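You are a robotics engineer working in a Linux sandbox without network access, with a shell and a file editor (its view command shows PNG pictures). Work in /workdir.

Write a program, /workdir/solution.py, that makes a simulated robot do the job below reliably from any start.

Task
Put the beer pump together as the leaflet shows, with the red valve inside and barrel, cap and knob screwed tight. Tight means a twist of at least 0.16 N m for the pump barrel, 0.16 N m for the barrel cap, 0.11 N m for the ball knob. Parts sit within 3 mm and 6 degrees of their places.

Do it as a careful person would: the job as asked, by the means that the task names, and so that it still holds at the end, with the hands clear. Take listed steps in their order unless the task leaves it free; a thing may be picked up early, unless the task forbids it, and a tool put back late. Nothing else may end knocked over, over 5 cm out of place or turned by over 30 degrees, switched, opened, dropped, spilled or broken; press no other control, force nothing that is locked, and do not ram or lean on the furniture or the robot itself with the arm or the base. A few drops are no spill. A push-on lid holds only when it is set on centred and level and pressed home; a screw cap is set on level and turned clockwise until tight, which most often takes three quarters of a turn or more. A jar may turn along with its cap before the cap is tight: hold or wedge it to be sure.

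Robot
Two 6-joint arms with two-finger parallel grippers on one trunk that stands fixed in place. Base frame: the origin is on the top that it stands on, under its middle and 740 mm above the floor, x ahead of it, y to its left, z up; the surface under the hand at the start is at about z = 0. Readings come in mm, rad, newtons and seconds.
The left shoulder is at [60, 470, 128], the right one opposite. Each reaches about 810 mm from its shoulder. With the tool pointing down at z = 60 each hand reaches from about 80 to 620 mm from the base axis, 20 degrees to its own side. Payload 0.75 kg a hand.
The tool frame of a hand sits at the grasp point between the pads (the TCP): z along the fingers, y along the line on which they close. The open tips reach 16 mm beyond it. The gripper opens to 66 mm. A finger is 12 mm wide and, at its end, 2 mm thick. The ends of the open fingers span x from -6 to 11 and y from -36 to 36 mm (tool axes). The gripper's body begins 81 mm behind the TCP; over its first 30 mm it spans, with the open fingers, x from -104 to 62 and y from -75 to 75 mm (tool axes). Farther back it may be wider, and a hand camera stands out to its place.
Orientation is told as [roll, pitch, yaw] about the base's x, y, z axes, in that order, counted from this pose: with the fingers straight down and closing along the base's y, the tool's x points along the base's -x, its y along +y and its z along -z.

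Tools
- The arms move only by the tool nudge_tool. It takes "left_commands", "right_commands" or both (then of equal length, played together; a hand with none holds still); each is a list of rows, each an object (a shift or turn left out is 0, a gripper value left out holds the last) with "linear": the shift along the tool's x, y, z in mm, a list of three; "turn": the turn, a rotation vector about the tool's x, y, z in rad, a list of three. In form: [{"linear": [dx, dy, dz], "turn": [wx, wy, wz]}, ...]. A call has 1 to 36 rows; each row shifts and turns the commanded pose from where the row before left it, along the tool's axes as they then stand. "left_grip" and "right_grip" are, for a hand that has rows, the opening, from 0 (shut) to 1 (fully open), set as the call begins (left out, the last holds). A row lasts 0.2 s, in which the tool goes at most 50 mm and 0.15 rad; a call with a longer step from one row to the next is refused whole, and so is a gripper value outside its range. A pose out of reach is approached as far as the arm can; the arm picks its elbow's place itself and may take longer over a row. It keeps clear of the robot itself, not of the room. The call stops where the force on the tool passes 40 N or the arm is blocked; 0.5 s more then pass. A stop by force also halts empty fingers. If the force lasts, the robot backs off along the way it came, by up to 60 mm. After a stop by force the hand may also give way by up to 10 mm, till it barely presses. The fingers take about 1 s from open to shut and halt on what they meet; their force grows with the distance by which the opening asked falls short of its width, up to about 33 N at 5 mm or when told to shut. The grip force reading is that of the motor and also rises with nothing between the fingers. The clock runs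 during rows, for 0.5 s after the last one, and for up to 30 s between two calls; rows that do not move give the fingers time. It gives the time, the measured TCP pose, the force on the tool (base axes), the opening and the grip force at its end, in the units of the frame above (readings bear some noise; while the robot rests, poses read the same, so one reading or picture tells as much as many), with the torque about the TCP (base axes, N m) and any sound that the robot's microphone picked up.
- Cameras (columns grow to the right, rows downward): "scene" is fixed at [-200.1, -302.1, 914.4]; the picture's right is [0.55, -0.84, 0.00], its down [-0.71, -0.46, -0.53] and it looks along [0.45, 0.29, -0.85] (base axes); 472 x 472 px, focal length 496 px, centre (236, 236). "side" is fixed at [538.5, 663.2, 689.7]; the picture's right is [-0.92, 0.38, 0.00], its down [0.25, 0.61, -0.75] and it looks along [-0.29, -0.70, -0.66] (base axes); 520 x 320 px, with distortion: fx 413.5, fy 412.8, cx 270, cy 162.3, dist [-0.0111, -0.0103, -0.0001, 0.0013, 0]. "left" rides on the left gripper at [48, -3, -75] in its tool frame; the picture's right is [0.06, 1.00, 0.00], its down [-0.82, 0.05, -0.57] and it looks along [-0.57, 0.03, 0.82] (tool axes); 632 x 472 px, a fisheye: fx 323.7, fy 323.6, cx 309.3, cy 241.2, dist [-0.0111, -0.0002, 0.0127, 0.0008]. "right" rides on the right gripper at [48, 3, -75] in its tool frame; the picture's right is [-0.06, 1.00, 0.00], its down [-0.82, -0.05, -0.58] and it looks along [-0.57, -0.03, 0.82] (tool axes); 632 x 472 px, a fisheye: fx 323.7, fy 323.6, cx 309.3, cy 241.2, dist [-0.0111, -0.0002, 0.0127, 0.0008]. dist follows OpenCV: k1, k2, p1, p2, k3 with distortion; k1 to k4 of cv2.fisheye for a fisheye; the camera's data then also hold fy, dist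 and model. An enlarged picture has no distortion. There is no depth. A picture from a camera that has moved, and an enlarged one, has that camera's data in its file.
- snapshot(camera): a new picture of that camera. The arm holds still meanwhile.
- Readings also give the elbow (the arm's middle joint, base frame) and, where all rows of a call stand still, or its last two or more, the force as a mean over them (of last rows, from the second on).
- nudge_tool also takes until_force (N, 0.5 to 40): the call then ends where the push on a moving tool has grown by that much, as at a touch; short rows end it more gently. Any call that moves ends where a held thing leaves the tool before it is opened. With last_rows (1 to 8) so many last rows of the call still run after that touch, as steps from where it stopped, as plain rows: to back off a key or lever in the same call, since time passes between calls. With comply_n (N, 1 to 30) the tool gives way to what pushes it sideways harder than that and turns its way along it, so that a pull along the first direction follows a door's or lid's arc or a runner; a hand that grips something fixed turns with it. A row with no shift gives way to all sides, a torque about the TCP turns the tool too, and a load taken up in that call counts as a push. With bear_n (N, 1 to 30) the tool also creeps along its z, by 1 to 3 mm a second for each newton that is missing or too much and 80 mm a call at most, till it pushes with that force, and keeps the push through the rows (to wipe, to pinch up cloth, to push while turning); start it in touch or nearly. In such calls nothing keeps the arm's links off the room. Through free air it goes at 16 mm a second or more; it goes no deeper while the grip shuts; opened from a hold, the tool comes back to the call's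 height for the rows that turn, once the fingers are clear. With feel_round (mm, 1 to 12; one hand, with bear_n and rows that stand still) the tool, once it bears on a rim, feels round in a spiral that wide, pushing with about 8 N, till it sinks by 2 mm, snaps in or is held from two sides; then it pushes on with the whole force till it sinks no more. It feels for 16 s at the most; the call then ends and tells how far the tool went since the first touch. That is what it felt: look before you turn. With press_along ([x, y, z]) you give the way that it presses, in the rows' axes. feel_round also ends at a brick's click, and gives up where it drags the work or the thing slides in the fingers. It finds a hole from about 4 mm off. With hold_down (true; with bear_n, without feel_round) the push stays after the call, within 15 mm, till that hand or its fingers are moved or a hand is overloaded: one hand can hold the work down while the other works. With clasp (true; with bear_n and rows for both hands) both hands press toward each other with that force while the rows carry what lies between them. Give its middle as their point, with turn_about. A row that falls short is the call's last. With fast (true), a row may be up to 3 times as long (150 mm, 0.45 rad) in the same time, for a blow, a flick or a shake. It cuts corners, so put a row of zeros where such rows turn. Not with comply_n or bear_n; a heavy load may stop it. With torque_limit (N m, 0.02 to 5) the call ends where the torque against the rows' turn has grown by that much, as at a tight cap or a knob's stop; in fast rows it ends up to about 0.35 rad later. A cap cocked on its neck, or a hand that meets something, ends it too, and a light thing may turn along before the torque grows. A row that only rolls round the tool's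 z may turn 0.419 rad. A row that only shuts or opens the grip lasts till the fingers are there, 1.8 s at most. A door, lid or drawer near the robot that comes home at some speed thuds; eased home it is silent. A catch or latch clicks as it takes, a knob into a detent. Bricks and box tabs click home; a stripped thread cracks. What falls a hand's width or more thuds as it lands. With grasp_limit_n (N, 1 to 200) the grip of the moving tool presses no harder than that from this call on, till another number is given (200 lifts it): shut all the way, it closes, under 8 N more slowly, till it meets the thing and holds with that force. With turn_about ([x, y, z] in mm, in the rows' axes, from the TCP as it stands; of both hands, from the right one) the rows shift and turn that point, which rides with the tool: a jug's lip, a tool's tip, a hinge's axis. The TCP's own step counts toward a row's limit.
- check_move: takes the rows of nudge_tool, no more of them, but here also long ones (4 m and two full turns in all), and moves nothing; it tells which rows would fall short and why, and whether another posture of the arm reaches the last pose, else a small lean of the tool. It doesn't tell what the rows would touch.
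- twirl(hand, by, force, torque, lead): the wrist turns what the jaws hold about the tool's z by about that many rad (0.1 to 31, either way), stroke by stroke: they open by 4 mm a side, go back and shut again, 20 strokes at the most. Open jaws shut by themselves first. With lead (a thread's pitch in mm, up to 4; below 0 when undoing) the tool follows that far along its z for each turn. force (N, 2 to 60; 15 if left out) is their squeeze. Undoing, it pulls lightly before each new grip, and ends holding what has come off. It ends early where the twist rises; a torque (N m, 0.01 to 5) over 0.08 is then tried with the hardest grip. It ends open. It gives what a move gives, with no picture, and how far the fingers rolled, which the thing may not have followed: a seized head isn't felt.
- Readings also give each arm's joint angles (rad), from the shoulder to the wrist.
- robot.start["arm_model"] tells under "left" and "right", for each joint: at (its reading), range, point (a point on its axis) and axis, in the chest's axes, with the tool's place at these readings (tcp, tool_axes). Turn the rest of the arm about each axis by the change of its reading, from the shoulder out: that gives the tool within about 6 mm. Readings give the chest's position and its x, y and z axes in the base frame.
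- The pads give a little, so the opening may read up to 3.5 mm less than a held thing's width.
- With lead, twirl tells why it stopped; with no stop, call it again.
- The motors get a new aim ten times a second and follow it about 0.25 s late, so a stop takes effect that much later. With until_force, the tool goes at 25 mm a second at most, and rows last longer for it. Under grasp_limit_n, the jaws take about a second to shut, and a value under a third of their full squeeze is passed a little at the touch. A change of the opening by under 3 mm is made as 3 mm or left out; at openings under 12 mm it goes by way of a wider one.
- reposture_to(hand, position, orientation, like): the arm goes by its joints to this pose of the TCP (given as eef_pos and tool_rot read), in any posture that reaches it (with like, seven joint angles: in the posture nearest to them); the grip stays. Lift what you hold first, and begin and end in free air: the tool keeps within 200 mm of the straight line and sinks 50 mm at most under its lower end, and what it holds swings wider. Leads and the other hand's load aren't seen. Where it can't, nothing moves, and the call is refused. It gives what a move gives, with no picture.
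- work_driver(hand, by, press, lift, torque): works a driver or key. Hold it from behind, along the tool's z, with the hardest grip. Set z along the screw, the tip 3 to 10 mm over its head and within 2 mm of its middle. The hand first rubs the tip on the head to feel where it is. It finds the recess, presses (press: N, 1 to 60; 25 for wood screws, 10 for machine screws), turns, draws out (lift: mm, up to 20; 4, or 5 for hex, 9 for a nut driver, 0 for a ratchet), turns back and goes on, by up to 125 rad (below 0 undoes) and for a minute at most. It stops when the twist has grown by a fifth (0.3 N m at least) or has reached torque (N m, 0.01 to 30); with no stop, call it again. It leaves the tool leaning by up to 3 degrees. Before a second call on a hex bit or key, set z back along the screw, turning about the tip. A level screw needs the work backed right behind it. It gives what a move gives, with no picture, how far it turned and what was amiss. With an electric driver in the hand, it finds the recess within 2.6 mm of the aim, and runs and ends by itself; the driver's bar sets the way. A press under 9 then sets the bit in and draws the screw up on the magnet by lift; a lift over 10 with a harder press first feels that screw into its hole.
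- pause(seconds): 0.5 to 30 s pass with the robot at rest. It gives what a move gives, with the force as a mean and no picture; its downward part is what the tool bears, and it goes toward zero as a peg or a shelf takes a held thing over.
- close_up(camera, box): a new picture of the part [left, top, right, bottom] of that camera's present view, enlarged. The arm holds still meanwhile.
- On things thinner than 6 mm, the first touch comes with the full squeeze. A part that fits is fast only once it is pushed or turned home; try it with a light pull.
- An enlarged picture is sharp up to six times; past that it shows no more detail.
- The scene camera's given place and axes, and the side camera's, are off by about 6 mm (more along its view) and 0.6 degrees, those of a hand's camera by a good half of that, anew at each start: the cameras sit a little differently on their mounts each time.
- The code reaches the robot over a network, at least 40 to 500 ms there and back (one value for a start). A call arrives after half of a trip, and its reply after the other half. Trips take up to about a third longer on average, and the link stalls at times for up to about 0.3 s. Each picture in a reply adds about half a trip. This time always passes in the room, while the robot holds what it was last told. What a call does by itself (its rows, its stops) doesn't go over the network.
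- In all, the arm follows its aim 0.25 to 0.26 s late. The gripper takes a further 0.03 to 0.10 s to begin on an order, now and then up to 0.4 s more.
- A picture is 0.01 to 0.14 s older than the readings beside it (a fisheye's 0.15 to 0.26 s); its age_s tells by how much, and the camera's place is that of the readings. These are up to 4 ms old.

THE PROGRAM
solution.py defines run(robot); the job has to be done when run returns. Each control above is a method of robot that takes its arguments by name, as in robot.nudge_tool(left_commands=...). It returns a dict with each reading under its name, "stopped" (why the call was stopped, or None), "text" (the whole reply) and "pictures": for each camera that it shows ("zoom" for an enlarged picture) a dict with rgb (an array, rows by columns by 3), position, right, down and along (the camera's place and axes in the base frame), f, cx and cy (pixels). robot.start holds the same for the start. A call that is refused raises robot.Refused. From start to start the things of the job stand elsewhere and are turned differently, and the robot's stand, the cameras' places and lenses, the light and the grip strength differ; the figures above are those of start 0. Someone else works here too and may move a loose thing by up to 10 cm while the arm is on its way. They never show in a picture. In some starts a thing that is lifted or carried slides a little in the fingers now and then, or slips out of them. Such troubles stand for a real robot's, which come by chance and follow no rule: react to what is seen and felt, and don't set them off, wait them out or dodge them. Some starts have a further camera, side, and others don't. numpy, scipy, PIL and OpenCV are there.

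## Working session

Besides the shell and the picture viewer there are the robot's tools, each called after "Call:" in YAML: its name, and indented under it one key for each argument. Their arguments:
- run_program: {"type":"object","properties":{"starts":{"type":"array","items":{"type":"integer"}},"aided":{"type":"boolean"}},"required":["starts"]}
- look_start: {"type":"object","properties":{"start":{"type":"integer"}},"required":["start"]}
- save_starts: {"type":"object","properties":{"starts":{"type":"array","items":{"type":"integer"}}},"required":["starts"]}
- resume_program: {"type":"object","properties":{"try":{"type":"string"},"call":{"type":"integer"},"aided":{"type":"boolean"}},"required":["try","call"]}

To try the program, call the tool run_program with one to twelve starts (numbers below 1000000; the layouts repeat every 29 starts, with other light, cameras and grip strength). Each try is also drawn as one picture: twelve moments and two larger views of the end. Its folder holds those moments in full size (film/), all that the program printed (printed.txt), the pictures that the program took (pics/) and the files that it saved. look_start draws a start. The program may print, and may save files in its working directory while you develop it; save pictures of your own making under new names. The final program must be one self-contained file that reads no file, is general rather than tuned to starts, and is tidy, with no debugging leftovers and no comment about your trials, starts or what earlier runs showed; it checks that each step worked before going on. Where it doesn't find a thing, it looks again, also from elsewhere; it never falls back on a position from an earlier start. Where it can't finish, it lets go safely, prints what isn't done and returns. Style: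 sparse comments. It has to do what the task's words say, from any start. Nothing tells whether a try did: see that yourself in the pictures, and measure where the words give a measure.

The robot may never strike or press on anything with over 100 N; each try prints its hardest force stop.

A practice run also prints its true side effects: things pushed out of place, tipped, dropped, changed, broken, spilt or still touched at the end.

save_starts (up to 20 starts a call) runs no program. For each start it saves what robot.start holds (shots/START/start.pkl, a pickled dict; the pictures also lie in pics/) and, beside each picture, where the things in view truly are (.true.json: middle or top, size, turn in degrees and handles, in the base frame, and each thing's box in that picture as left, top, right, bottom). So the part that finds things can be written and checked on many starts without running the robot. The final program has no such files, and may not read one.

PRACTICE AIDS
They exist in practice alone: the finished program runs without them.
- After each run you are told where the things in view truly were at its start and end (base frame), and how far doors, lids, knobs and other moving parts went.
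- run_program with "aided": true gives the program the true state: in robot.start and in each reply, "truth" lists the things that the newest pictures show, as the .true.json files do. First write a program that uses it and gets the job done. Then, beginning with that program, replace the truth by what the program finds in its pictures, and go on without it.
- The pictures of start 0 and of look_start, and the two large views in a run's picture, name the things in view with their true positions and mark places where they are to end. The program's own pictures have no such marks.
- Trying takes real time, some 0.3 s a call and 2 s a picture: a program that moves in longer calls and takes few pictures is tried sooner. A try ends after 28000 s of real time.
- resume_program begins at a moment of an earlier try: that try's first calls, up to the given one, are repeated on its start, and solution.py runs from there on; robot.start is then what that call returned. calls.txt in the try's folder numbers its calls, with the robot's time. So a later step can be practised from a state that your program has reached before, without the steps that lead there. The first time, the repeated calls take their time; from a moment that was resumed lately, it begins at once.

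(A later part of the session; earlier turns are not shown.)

```bash
cd /workdir && grep -n "== ck knob " -A400 runs/032_start1/trace.txt | cut -c1-220 | sed -n 1,175p
```

```text
732:   >> == ck knob call 616 pics 74 cpu 234
733-   >> shift ball knob right slant 0.84 27.2 [320.   0.   0.] 1.0
734-617 nudge right=36 right_grip=0.864 t=1312.2 | r p [ 411.7 -175.9  230.6] z [ 2.3 30.7] F [4.6 2.4 0.7] tw 0.04 q6 1.78 w 56.8
735-618 nudge right=10 right_grip=0.864 t=1314.9 | r p [ 445.2 -201.8   59.8] z [ 9.5 26.9] F [1.  0.9 2.6] tw -0.06 q6 2.01 w 56.8
736-619 pause seconds=0.7 t=1316.4 | r p [ 444.4 -201.5   57.8] z [ 9.4 26.7] F [-0.4 -0.9  1.2] tw 0.03 q6 2.01 w 56.8
737-620 close camera=right box=[242, 71, 395, 247] t=None pic 75
738-   >> inspect ball knob 1.00 1.00 [ 0.81 -0.07  0.72]
739-621 nudge right=1 t=1317.9 | r p [ 448.8 -194.    44.8] z [10.3 26.5] F [-3.8 -1.9  1.6] tw 0.06 q6 2.02 w 56.8
740-622 nudge right=3 t=1319.3 | r p [ 453.3 -183.6   25. ] z [10.2 26.7] F [-3.7 -1.3  1.6] tw -0.02 q6 2.00 w 56.8
741-623 pause seconds=0.7 t=1320.7 | r p [ 453.6 -183.3   25.1] z [10.3 26.7] F [-3.4 -1.9  0.9] tw -0.01 q6 2.00 w 56.8
742-624 nudge right=1 t=1321.7 | r p [ 453.6 -182.5   22.1] z [10.4 26.4] F [-1.9 -1.   0.8] tw -0.01 q6 2.01 w 56.8
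743-625 pause seconds=0.7 t=1323.1 | r p [ 453.4 -182.2   21. ] z [10.3 26.4] F [-2.  -1.5  1.2] tw 0.04 q6 2.00 w 56.8
744-626 nudge right=1 right_grip=0.0 t=1324.4 | r p [ 452.5 -181.2   21. ] z [10.1 26.7] F [-1.8 -0.9  1.3] tw -0.06 q6 1.99 w 33.0
745-627 pause seconds=0.7 t=1325.9 | r p [ 452.6 -181.1   20.9] z [10.1 26.7] F [-2.  -0.8  2. ] tw -0.00 q6 1.99 w 32.8
746-   >> close right ball knob width 32.8 [ 0.81 -1.6   1.28]
747-628 nudge right=4 t=1327.5 | r p [ 451.8 -181.4   42.5] z [ 9.8 26.6] F [ 0.  -0.2 -3.3] tw 0.03 q6 2.06 w 32.8
748-629 nudge right=35 t=1335.4 | r p [320.7  -3.6  57.3] z [-11.1  41.3] F [-2.3 -2.7  1.2] tw 0.02 q6 -1.74 w 32.8
749-630 pause seconds=0.7 t=1336.8 | r p [320.9  -3.2  57.3] z [-11.   41.4] F [-2.6 -3.1  1.4] tw 0.03 q6 -1.74 w 32.8
750-631 close camera=right box=[210, 85, 422, 340] t=None pic 76
751-   >> held ball knob ['0.95', '0.95', '0.95', '0.05', '0.95'] [ 0.65 -0.32 -0.69] [ 0.  0. -0.]
752-632 nudge right=4 t=1339.3 | r p [320.2  -1.7  33.8] z [-11.   41.4] F [0.9 0.2 1.8] tw -0.03 q6 -1.81 w 32.8
753-633 pause seconds=0.7 t=1340.8 | r p [320.1  -1.8  33.5] z [-11.1  41.3] F [0.7 0.2 1.4] tw -0.01 q6 -1.81 w 32.8
754-634 nudge right=3 t=1342.3 | r p [319.4  -1.6  29.6] z [-11.3  41.1] F [-1.9 -2.5  4.4] tw 0.00 q6 -1.81 w 32.8
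755-635 pause seconds=0.7 t=1343.7 | r p [319.9  -1.2  29.6] z [-11.1  41.1] F [-1.7 -1.3  3.6] tw 0.03 q6 -1.81 w 32.8
756-   >> place ball knob [-0.42  1.12  0.46]
757-636 nudge right=1 right_grip=0.864 t=1345.0 | r p [320.2  -1.7  28.5] z [-11.  41.] F [-1.6 -1.8  1.6] tw -0.00 q6 -1.81 w 56.8
758-637 pause seconds=0.7 t=1346.5 | r p [320.2  -1.7  28.4] z [-11.  41.] F [-1.7 -1.7  1. ] tw -0.02 q6 -1.81 w 56.8
759-638 nudge right=5 t=1348.2 | r p [329.5 -34.8  50.9] z [-11.5  40.8] F [ 3.3  3.4 -1.9] tw 0.03 q6 -1.80 w 56.8
760-639 nudge right=17 right_grip=1.0 t=1352.4 | r p [ 151.3 -351.   302.3] z [10.3 13.6] F [ 1.8 -0.5  1.9] tw 0.05 q6 0.06 w 66.0
761-640 nudge left=17 left_grip=0.864 t=1356.6 | l p [322.4   3.5  75.8] z [-0.2 -0.3] F [ 0.6 -0.6  2.7] tw 0.06 q6 0.02 w 57.6
762-641 pause seconds=0.7 t=1358.1 | l p [322.4   3.5  75. ] z [-0.2 -0.3] F [ 0.4 -0.6  1.9] tw 0.04 q6 0.02 w 57.6
763-642 close camera=left box=[234, 111, 380, 255] t=None pic 77
764-   >> inspect ball knob 0.96 1.00 [-1.96  1.59  0.2 ]
765-643 nudge left=2 t=1359.8 | l p [319.9   5.2  56.7] z [ 0.1 -0.3] F [ 1.6 -0.8  2.2] tw -0.06 q6 0.03 w 57.6
766-644 nudge left=3 t=1361.2 | l p [318.6   3.6  33.1] z [ 0.2 -0. ] F [-0.9  1.   1.3] tw -0.05 q6 0.03 w 57.6
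767-645 pause seconds=0.7 t=1362.6 | l p [318.3   3.4  32.6] z [ 0.2 -0. ] F [ 0.9 -0.8  1.4] tw -0.05 q6 0.04 w 57.6
768-646 nudge left=1 t=1363.6 | l p [317.5   3.3  27.8] z [-0.2  0.3] F [-3.6  5.8  0. ] tw -0.06 q6 0.03 w 57.6
769-647 pause seconds=0.7 t=1365.0 | l p [317.5   3.1  27.9] z [-0.2  0.3] F [-3.   6.3  0.3] tw -0.04 q6 0.04 w 57.6
770-648 nudge left=1 left_grip=0.0 t=1366.4 | l p [317.2   2.5  27.8] z [-0.2  0.2] F [-1.8  3.9  1.1] tw -0.05 q6 0.03 w 32.0
771-649 pause seconds=0.7 t=1367.8 | l p [317.2   2.4  27.8] z [-0.2  0.2] F [-1.   2.8  1.4] tw -0.03 q6 0.03 w 32.0
772-   >> close left ball knob width 32.0 [-0.15 -0.48  1.39]
773-650 nudge left=4 t=1369.4 | l p [316.5   3.2  47.5] z [-0.6  0.6] F [ 0.6 -0.4 -2.4] tw 0.01 q6 0.04 w 32.0
774-651 nudge left=25 t=1375.4 | l p [170.   77.8 318.7] z [-0.2 -0.7] F [ 0.7 -0.9  0.8] tw -0.09 q6 2.75 w 32.0
775-652 pause seconds=0.7 t=1376.9 | l p [169.8  78.  317.3] z [-0.2 -0.4] F [ 0.7 -1.   1.4] tw -0.06 q6 2.75 w 31.8
776-653 close camera=left box=[234, 87, 403, 336] t=None pic 78
777-   >> held ball knob ['0.88', '0.88', '0.88', '0.47', '0.88'] [-0.18 -0.06 -0.83] [-0. -0. -0.]
778-   >> line up 0.65 0.87 [3.19 0.02 0.38]
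779-654 nudge right=22 right_grip=0.455 t=1383.4 | r p [194.6  40.1 235.3] z [-35.7  44.6] F [-2.4 -4.3 -0.6] tw 0.07 q6 1.18 w 29.8
780-655 nudge right=1 t=1384.5 | r p [187.4  55.5 235.8] z [-35.5  44.8] F [-1.6 -2.8 -0.2] tw 0.06 q6 1.18 w 29.8
781-656 nudge right=3 t=1385.9 | r p [176.1  74.4 235.4] z [-35.1  45.1] F [-1.5 -2.7  0.8] tw 0.02 q6 1.18 w 29.8
782-657 pause seconds=0.7 t=1387.3 | r p [176.5  74.8 235.5] z [-34.8  45.3] F [-0.6 -1.4  0.4] tw -0.00 q6 1.18 w 29.8
783-658 nudge right=1 t=1388.3 | r p [176.3  75.4 233.8] z [-35.1  45.1] F [-2.9 -4.   0.3] tw -0.00 q6 1.18 w 29.8
784-659 pause seconds=0.7 t=1389.7 | r p [176.2  75.6 234. ] z [-35.1  45.1] F [-1.8 -3.1  0.2] tw 0.04 q6 1.18 w 29.8
785-660 nudge right=1 right_grip=0.0 t=1391.1 | r p [175.7  76.3 235. ] z [-35.   45.2] F [-0.7 -2.1  0.2] tw -0.02 q6 1.18 w 4.8
786-661 pause seconds=0.7 t=1392.5 | r p [175.6  76.3 235. ] z [-35.   45.2] F [-0.4 -1.9  0.5] tw -0.02 q6 1.18 w 4.8
787-   >> close right pump body width 4.8 [ 0.76 -0.09  0.8 ]
788-662 nudge left=3 t=1393.8 | l p [174.5  77.8 302. ] z [ 0.1 -0.2] F [ 1.4 -6.1  3.1] tw 0.03 q6 2.75 w 31.8
789-663 pause seconds=0.7 t=1395.2 | l p [174.6  78.  302. ] z [ 0.1 -0.2] F [ 1.6 -6.3  3. ] tw -0.01 q6 2.75 w 31.8
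790-664 nudge left=1 t=1396.2 | l p [174.4  78.6 301.9] z [0. 0.] F [ 0.6 -2.5 -0.8] tw 0.08 q6 2.74 w 31.8
791-665 pause seconds=0.7 t=1397.6 | l p [174.3  78.7 302. ] z [0. 0.] F [ 0.7 -1.8  0.1] tw 0.10 q6 2.74 w 31.8
792-666 nudge left=1 t=1398.6 | l p [172.5  78.2 301.3] z [-0.3 -0.4] F [ 1.  -3.5  1.5] tw 0.03 q6 2.74 w 31.8
793-667 pause seconds=0.7 t=1400.0 | l p [172.5  78.3 301.4] z [-0.4 -0.3] F [ 0.9 -4.1  1.2] tw 0.05 q6 2.74 w 31.8
794-668 nudge left=1 t=1401.0 | l p [173.7  78.9 301.7] z [-0.  -0.3] F [ 0.5  0.1 -1. ] tw -0.07 q6 2.74 w 31.8
795-669 pause seconds=0.7 t=1402.5 | l p [173.8  78.9 302. ] z [-0.  -0.3] F [-0.3  0.1 -2. ] tw -0.06 q6 2.74 w 31.8
796-670 nudge left=4 t=1404.0 | l p [173.7  79.3 294.8] z [ 0.1 -1. ] F [ 2.3 -4.9  6.7] tw -0.04 q6 2.74 w 31.8
797-671 pause seconds=0.7 t=1405.5 | l p [173.7  79.3 294.8] z [ 0.2 -1. ] F [ 1.9 -5.5  6.4] tw -0.07 q6 2.74 w 31.8
798-   >>   lower 4 8.8 [-0.47  0.11]
799-672 pause seconds=0.5 t=1406.7 | l p [173.7  79.3 294.8] z [ 0.2 -1. ] F [ 1.6 -5.4  5.8] tw -0.11 q6 2.74 w 31.8
800-   >> == ck knob_on call 672 pics 78 cpu 245
801-673 nudge left=3 t=1408.0 | l p [173.6  79.4 294.6] z [ 0.2 -1.2] F [-0.6  1.3 10.4] tw -0.04 q6 2.75 w 31.8
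802-674 nudge torque_limit=0.125 left=35 t=1419.4 | l p [174.2  79.3 293.1] z [ 0.2 -0.6] F [0.5 0.4 8.7] tw 0.08 q6 -2.79 w 31.6
803-675 pause seconds=0.7 t=1420.8 | l p [174.2  79.3 293.1] z [ 0.1 -0.6] F [-0.9  0.6  8.7] tw 0.06 q6 -2.79 w 31.6
804-   >>   stroke 5.5 rise 7.2 twist 0.06 False [0.38 0.51]
805-676 nudge left=3 t=1422.2 | l p [174.3  79.4 293.2] z [ 0.  -0.7] F [ 0.8  2.1 -1.1] tw -0.10 q6 -2.79 w 31.6
806-677 pause seconds=0.7 t=1423.6 | l p [174.3  79.4 293.3] z [ 0.  -0.7] F [-0.4  2.  -2.6] tw -0.08 q6 -2.79 w 31.6
807-678 nudge left=1 left_grip=0.864 t=1425.0 | l p [174.2  79.6 293.4] z [ 0.  -0.5] F [-0.4  1.  -0.9] tw -0.01 q6 -2.79 w 56.8
808-679 pause seconds=0.7 t=1426.4 | l p [174.2  79.6 293.4] z [ 0.  -0.5] F [-0.5  0.9 -0.3] tw 0.03 q6 -2.79 w 56.8
809-680 nudge left=14 t=1430.0 | l p [174.1  79.6 293.2] z [ 0.1 -0.6] F [-1.   1.5 -1.4] tw -0.04 q6 2.79 w 56.8
810-681 pause seconds=0.7 t=1431.4 | l p [174.1  79.7 293.3] z [ 0.1 -0.5] F [-0.4  1.5 -1.1] tw -0.04 q6 2.80 w 56.8
811-682 nudge left=1 t=1432.4 | l p [174.6  78.5 294. ] z [-0.2  0.1] F [-1.4  4.9 -3.6] tw 0.02 q6 2.80 w 56.8
812-683 pause seconds=0.7 t=1433.8 | l p [174.6  78.3 294.1] z [-0.2  0.1] F [-1.1  5.2 -3.4] tw 0.03 q6 2.80 w 56.8
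813-684 nudge left=1 t=1434.7 | l p [174.3  78.3 294.3] z [0.1 0.2] F [ 1.4 -2.1  0.9] tw 0.05 q6 2.79 w 56.8
814-685 pause seconds=0.7 t=1436.2 | l p [173.9  78.7 294.8] z [0.1 0.1] F [ 0.9 -2.4  0.2] tw 0.04 q6 2.79 w 56.8
815-686 nudge left=1 left_grip=0.0 t=1438.0 | l p [173.9  78.2 295.5] z [ 0.2 -0.2] F [ 0.9 -2.4  0.8] tw 0.07 q6 2.79 w 33.4
816-687 pause seconds=0.7 t=1439.4 | l p [173.8  78.2 295.6] z [ 0.2 -0.1] F [ 0.4 -1.   0. ] tw 0.03 q6 2.79 w 33.4
817-688 nudge left=3 t=1440.8 | l p [173.9  78.  294.6] z [ 0.2 -0.1] F [-0.6 -2.1 11.2] tw -0.00 q6 2.79 w 33.2
818-689 nudge torque_limit=0.125 left=35 t=1451.0 | l p [175.9  78.  292.9] z [-0.   0.2] F [ 0.1 -0.9  8.9] tw 0.12 q6 -2.79 w 32.8
819-690 pause seconds=0.7 t=1452.4 | l p [175.8  78.  292.9] z [-0.   0.2] F [ 0.4 -1.3  9.4] tw 0.12 q6 -2.79 w 32.6
820-   >>   stroke 11.1 rise 5.5 twist 0.12 False [ 1.97 -0.79]
821-691 nudge left=3 t=1453.8 | l p [175.8  78.  293. ] z [-0.   0.2] F [-1.5  1.9 -0.4] tw -0.00 q6 -2.79 w 32.6
822-692 pause seconds=0.7 t=1455.2 | l p [175.8  78.1 293. ] z [-0.   0.2] F [-0.5  1.9  0.2] tw 0.02 q6 -2.79 w 32.6
823-693 nudge left=1 left_grip=0.864 t=1456.5 | l p [175.9  77.7 293. ] z [0.1 0.1] F [ 0.  -0.1 -0.5] tw 0.01 q6 -2.79 w 56.6
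824-694 pause seconds=0.7 t=1458.0 | l p [175.9  77.7 293. ] z [0.1 0.1] F [-0.1 -0.   0.1] tw 0.02 q6 -2.79 w 56.6
825-695 nudge left=14 t=1461.5 | l p [175.8  77.4 292.1] z [-0.  0.] F [-0.6  0.7 -1.4] tw -0.04 q6 2.79 w 56.6
826-696 pause seconds=0.7 t=1463.0 | l p [175.8  77.4 292.2] z [-0.  0.] F [-0.2  1.6 -1.4] tw -0.06 q6 2.80 w 56.6
827-697 nudge left=1 t=1464.0 | l p [173.9  78.3 291.5] z [-0.2  0.5] F [ 1.6 -6.3  3. ] tw 0.01 q6 2.80 w 56.6
828-698 pause seconds=0.7 t=1465.4 | l p [173.6  78.6 290.6] z [-0.2  0.5] F [ 1.4 -5.3  2.8] tw 0.04 q6 2.80 w 56.6
829-699 nudge left=1 t=1466.4 | l p [173.5  77.9 291.9] z [-0.1  0.1] F [-0.4 -0.1 -2.4] tw 0.05 q6 2.79 w 56.6
830-700 pause seconds=0.7 t=1467.8 | l p [173.6  77.9 292.4] z [-0.1  0. ] F [-0.1 -0.8 -1.9] tw 0.05 q6 2.79 w 56.6
831-701 nudge left=1 t=1468.8 | l p [174.2  79.5 295.1] z [ 0.2 -0.1] F [ 0.5 -1.2  0.4] tw -0.04 q6 2.80 w 56.6
832-702 pause seconds=0.7 t=1470.2 | l p [174.1  79.9 295.4] z [ 0.2 -0.1] F [ 0.6 -1.4 -1.2] tw -0.07 q6 2.80 w 56.6
833-703 nudge left=1 t=1471.2 | l p [173.1  78.3 295.3] z [-0.2 -0.5] F [-1.   0.7  1. ] tw 0.03 q6 2.79 w 56.6
834-704 pause seconds=0.7 t=1472.7 | l p [173.1  78.3 295.1] z [-0.2 -0.5] F [-0.2  1.   0.4] tw 0.06 q6 2.79 w 56.6
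835-705 nudge left=1 t=1473.6 | l p [174.3  79.  295.2] z [ 0.1 -0.3] F [-0.5  2.3 -1.1] tw -0.05 q6 2.80 w 56.6
836-706 pause seconds=0.7 t=1475.0 | l p [174.4  78.9 295.1] z [ 0.1 -0.3] F [-0.6  2.4 -1. ] tw -0.08 q6 2.80 w 56.6
837-707 nudge left=1 left_grip=0.0 t=1476.4 | l p [174.1  79.4 293.9] z [0.  0.3] F [-1.6  3.4 -0.7] tw -0.05 q6 2.80 w 32.8
838-708 pause seconds=0.7 t=1477.8 | l p [174.1  79.4 293.9] z [0.  0.3] F [-1.2  3.4  0.3] tw -0.06 q6 2.80 w 32.8
839-709 nudge left=3 t=1479.2 | l p [174.1  79.4 292.5] z [0.  0.4] F [ 0.1 -3.4 13.8] tw 0.06 q6 2.80 w 32.2
840-710 nudge torque_limit=0.125 left=36 t=1487.1 | l p [174.8  79.3 291. ] z [0.1 0.7] F [-0.9  1.6  7.4] tw 0.07 q6 -2.79 w 31.8
841-711 pause seconds=0.7 t=1488.5 | l p [174.7  79.3 291. ] z [-0.   0.8] F [-0.5  1.5  7.1] tw 0.06 q6 -2.79 w 31.8
842-   >>   stroke 16.7 rise 1.5 twist 0.06 False [0.87 0.52]
843-712 nudge left=3 t=1489.9 | l p [174.8  79.4 291.1] z [-0.   0.8] F [-1.   2.4 -0.5] tw 0.03 q6 -2.79 w 31.8
844-713 pause seconds=0.7 t=1491.3 | l p [174.7  79.4 291.2] z [-0.   0.8] F [-0.9  1.9 -0.2] tw 0.01 q6 -2.79 w 31.8
845-714 nudge left=1 left_grip=0.864 t=1492.6 | l p [174.4  80.3 291.2] z [-0.  1.] F [-0.6  3.  -2.8] tw -0.04 q6 -2.79 w 56.8
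846-715 pause seconds=0.7 t=1494.1 | l p [174.4  80.3 291.4] z [-0.  1.] F [-0.7  2.8 -2.1] tw -0.02 q6 -2.79 w 56.8
847-716 nudge left=14 t=1497.6 | l p [174.4  79.6 291.3] z [-0.1  0.8] F [-0.2 -0.2  1. ] tw -0.01 q6 2.79 w 56.8
848-717 pause seconds=0.7 t=1499.1 | l p [174.4  79.5 291.2] z [-0.2  0.8] F [ 0.  -0.2  0.2] tw -0.05 q6 2.79 w 56.8
849-718 nudge left=1 t=1500.0 | l p [174.6  77.  286.3] z [0.1 0.1] F [ 2.1 -6.   2.9] tw 0.04 q6 2.79 w 56.8
850-719 pause seconds=0.7 t=1501.5 | l p [174.5  77.  286.4] z [ 0.1 -0.1] F [ 1.5 -5.7  2.8] tw 0.07 q6 2.79 w 56.8
851-720 nudge left=1 t=1502.4 | l p [172.3  78.7 289.3] z [-0.5  0.1] F [ 0.5 -0.6 -2.4] tw 0.01 q6 2.79 w 56.8
852-721 pause seconds=0.7 t=1503.8 | l p [172.3  78.6 289.8] z [-0.5  0.1] F [-0.3 -0.1 -2.4] tw 0.02 q6 2.79 w 56.8
853-722 nudge left=1 t=1504.8 | l p [173.7  78.4 289.3] z [-0.1 -0.1] F [ 1.  -5.9  3. ] tw -0.05 q6 2.79 w 56.8
854-723 pause seconds=0.7 t=1506.2 | l p [173.7  78.5 289.3] z [-0.  -0.2] F [ 1.4 -5.6  3.1] tw -0.03 q6 2.79 w 56.8
855-724 nudge left=1 left_grip=0.0 t=1507.5 | l p [174.4  78.8 289.5] z [ 0.2 -0.1] F [ 1.  -4.   1.4] tw -0.01 q6 2.79 w 31.6
856-725 pause seconds=0.7 t=1509.0 | l p [174.3  78.8 289.5] z [ 0.2 -0.1] F [ 0.6 -3.1  0. ] tw 0.03 q6 2.79 w 31.6
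857-726 nudge left=3 t=1510.3 | l p [174.3  78.7 289.3] z [ 0.2 -0.2] F [-0.3  0.3 11.9] tw 0.00 q6 2.79 w 31.6
858-727 nudge torque_limit=0.125 left=35 t=1521.3 | l p [174.6  78.6 287.8] z [-0.  0.] F [ 0.6  0.1 12. ] tw 0.08 q6 -2.79 w 31.6
859-728 pause seconds=0.7 t=1522.7 | l p [174.6  78.6 287.7] z [-0.  0.] F [ 0.4 -1.2 13. ] tw 0.05 q6 -2.79 w 31.6
860-   >>   stroke 22.3 rise 0.1 twist 0.05 False [ 0.78 -0.27]
861-729 nudge left=3 t=1524.0 | l p [174.7  78.6 287.9] z [ 0.  -0.1] F [ 0.4 -0.3  5.2] tw -0.09 q6 -2.79 w 31.4
862-730 pause seconds=0.7 t=1525.5 | l p [174.8  78.5 287.9] z [ 0.  -0.1] F [ 0.6 -0.5  4.6] tw -0.07 q6 -2.79 w 31.4
863-731 nudge left=1 left_grip=0.864 t=1526.8 | l p [174.7  78.8 287.9] z [ 0.  -0.1] F [-0.6  1.7 -0.3] tw 0.03 q6 -2.79 w 57.4
864-732 pause seconds=0.7 t=1528.2 | l p [174.7  78.7 287.9] z [ 0.  -0.1] F [-0.6  2.4 -1.7] tw -0.00 q6 -2.79 w 57.4
865-733 nudge left=14 t=1531.8 | l p [174.6  77.8 287.9] z [-0.  -0.3] F [ 0.  -1.1  1.7] tw -0.02 q6 2.79 w 57.4
866-734 pause seconds=0.7 t=1533.2 | l p [174.6  77.8 287.8] z [-0.  -0.3] F [ 0.1 -0.2  0.4] tw -0.07 q6 2.80 w 57.4
867-735 nudge left=1 t=1534.2 | l p [174.6  78.  287.8] z [-0.  -0.2] F [ 0.2 -0.7  1. ] tw 0.08 q6 2.79 w 57.4
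868-736 pause seconds=0.7 t=1535.6 | l p [174.5  77.8 287.8] z [-0.  -0.3] F [ 0.8 -1.3  0.7] tw 0.08 q6 2.79 w 57.4
869-737 nudge left=1 t=1536.5 | l p [174.1  79.  287.8] z [-0.1  0.1] F [-0.8  1.8 -1.7] tw 0.08 q6 2.79 w 57.4
870-738 pause seconds=0.7 t=1538.0 | l p [174.1  78.9 287.9] z [-0.1  0.1] F [-0.5  1.6 -1.1] tw 0.02 q6 2.79 w 57.4
871-739 nudge left=1 left_grip=0.0 t=1539.3 | l p [174.   78.9 288. ] z [-0.1  0. ] F [-0.3  2.  -0.5] tw 0.05 q6 2.79 w 31.4
872-740 pause seconds=0.7 t=1540.7 | l p [174.   78.9 288. ] z [-0.1  0. ] F [-0.6  2.3  0.2] tw 0.06 q6 2.79 w 31.4
873-741 nudge left=3 t=1542.1 | l p [174.   78.8 287.8] z [-0.1  0. ] F [-0.6  0.5 11.8] tw -0.01 q6 2.79 w 31.4
874-742 nudge torque_limit=0.125 left=35 t=1551.0 | l p [174.4  79.1 286.7] z [-0.2  0.3] F [-1.7  1.8  9. ] tw 0.06 q6 -2.79 w 31.4
875-743 pause seconds=0.7 t=1552.4 | l p [174.4  79.  286.7] z [-0.2  0.3] F [-0.6  2.1  9.2] tw 0.11 q6 -2.79 w 31.4
876-   >>   stroke 27.9 rise -0.9 twist 0.11 False [0.58 0.14]
877-744 nudge left=3 t=1553.8 | l p [174.5  79.1 286.8] z [-0.2  0.3] F [-0.4  3.3 -0.5] tw -0.00 q6 -2.79 w 31.4
878-745 pause seconds=0.7 t=1555.2 | l p [174.4  79.1 286.9] z [-0.2  0.3] F [-1.   3.  -0.2] tw 0.02 q6 -2.79 w 31.4
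879-746 nudge left=1 left_grip=0.864 t=1556.5 | l p [174.4  79.4 286.9] z [-0.3  0.3] F [-0.8  3.2 -2.4] tw 0.03 q6 -2.79 w 57.4
880-747 pause seconds=0.7 t=1557.9 | l p [174.4  79.3 287. ] z [-0.3  0.3] F [-1.1  3.1 -2.3] tw -0.00 q6 -2.79 w 57.4
881-748 nudge left=14 t=1561.5 | l p [174.   77.7 286.7] z [-0.3 -0.1] F [ 0.3 -1.1  1. ] tw -0.04 q6 2.79 w 57.4
882-749 pause seconds=0.7 t=1562.9 | l p [173.9  77.8 286.6] z [-0.4 -0.1] F [ 0.4 -0.4  0.4] tw -0.03 q6 2.80 w 57.4
883-750 nudge left=1 t=1564.0 | l p [174.2  77.7 283.4] z [-0.1  0.3] F [ 1.1 -4.2  2.1] tw 0.03 q6 2.79 w 57.4
884-751 pause seconds=0.7 t=1565.5 | l p [173.9  78.5 283.7] z [-0.1  0.4] F [ 1.  -2.4  0.6] tw 0.04 q6 2.79 w 57.4
885-752 nudge left=1 t=1566.4 | l p [173.6  78.5 285.2] z [-0.1  0.2] F [ 0.7  0.1 -2.8] tw 0.02 q6 2.79 w 57.4
886-753 pause seconds=0.7 t=1567.8 | l p [173.7  78.5 286.1] z [-0.1  0.1] F [ 0.  -0.1 -2.2] tw 0.01 q6 2.79 w 57.4
887-754 nudge left=1 t=1568.8 | l p [173.7  78.8 287.9] z [-0.1  0.1] F [-0.4  0.7 -1.9] tw 0.05 q6 2.79 w 57.4
888-755 pause seconds=0.7 t=1570.2 | l p [173.7  78.8 288.3] z [-0.1  0. ] F [-0.1  0.4 -2.2] tw -0.00 q6 2.79 w 57.4
889-756 nudge left=1 left_grip=0.0 t=1571.5 | l p [173.9  77.9 289.4] z [ 0.1 -0.5] F [ 0.5 -1.8 -0.1] tw -0.01 q6 2.79 w 32.2
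890-757 pause seconds=0.7 t=1573.0 | l p [173.9  77.9 289.5] z [ 0.1 -0.5] F [ 0.2 -1.4  0. ] tw -0.02 q6 2.79 w 32.2
891-758 nudge left=3 t=1574.3 | l p [173.8  77.7 289.2] z [ 0.1 -0.5] F [ 0.   0.4 12.2] tw -0.06 q6 2.79 w 32.2
892-759 nudge torque_limit=0.125 left=36 t=1583.9 | l p [174.9  79.2 288.3] z [-0.2 -0.2] F [-1.5  5.2  8.9] tw 0.06 q6 -0.08 w 31.8
893-760 nudge torque_limit=0.125 left=34 t=1591.4 | l p [175.1  77.4 287.2] z [-0.1 -0.1] F [-0.2  3.3  7.4] tw 0.12 q6 -2.79 w 31.8
894-761 pause seconds=0.7 t=1592.9 | l p [175.   77.4 287.2] z [-0.1 -0.1] F [-0.8  3.2  7.9] tw 0.09 q6 -2.79 w 31.6
895-   >>   stroke 33.4 rise -1.8 twist 0.09 False [ 1.18 -1.46]
896-762 nudge left=3 t=1594.3 | l p [175.1  77.3 287.3] z [-0.1 -0.1] F [0.2 1.3 5. ] tw 0.03 q6 -2.79 w 31.6
897-763 pause seconds=0.7 t=1595.7 | l p [175.3  77.2 287.3] z [-0.1 -0.3] F [0.1 0.3 4.8] tw 0.01 q6 -2.79 w 31.6
898-764 nudge left=1 left_grip=0.864 t=1597.5 | l p [175.3  77.3 287.4] z [-0.1 -0.1] F [-0.3  0.4  0.2] tw 0.01 q6 -2.79 w 56.8
899-765 pause seconds=0.7 t=1598.9 | l p [175.3  77.2 287.4] z [-0.1 -0.1] F [-0.1 -0.3  0.5] tw -0.01 q6 -2.79 w 56.8
900-766 nudge left=14 t=1602.5 | l p [175.1  76.3 287.4] z [-0.2 -0.5] F [ 0.2 -1.   0.3] tw -0.04 q6 2.79 w 56.8
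901-767 pause seconds=0.7 t=1603.8 | l p [175.2  76.4 287.3] z [-0.2 -0.5] F [ 0.3 -0.1  0.6] tw -0.09 q6 2.79 w 56.8
902-768 nudge left=1 t=1605.0 | l p [173.5  77.8 282.6] z [-0.1  0.3] F [ 2.5 -4.8  1. ] tw 0.05 q6 2.79 w 56.8
903-769 pause seconds=0.7 t=1606.5 | l p [173.2  78.2 282.5] z [-0.1  0.4] F [ 1.2 -3.7  1.2] tw 0.04 q6 2.79 w 56.8
904-770 nudge left=1 t=1607.4 | l p [173.6  78.5 285.4] z [-0.1  0.1] F [-1.1  0.4 -2.7] tw 0.01 q6 2.79 w 56.8
905-771 pause seconds=0.7 t=1608.8 | l p [174.2  78.5 286. ] z [-0.1  0.1] F [-0.6 -0.4 -2.3] tw 0.06 q6 2.79 w 56.8
906-772 nudge left=1 left_grip=0.0 t=1610.2 | l p [174.2  77.9 287.3] z [-0.  -0.4] F [ 0.2 -1.9 -0.3] tw 0.06 q6 2.79 w 32.0
```

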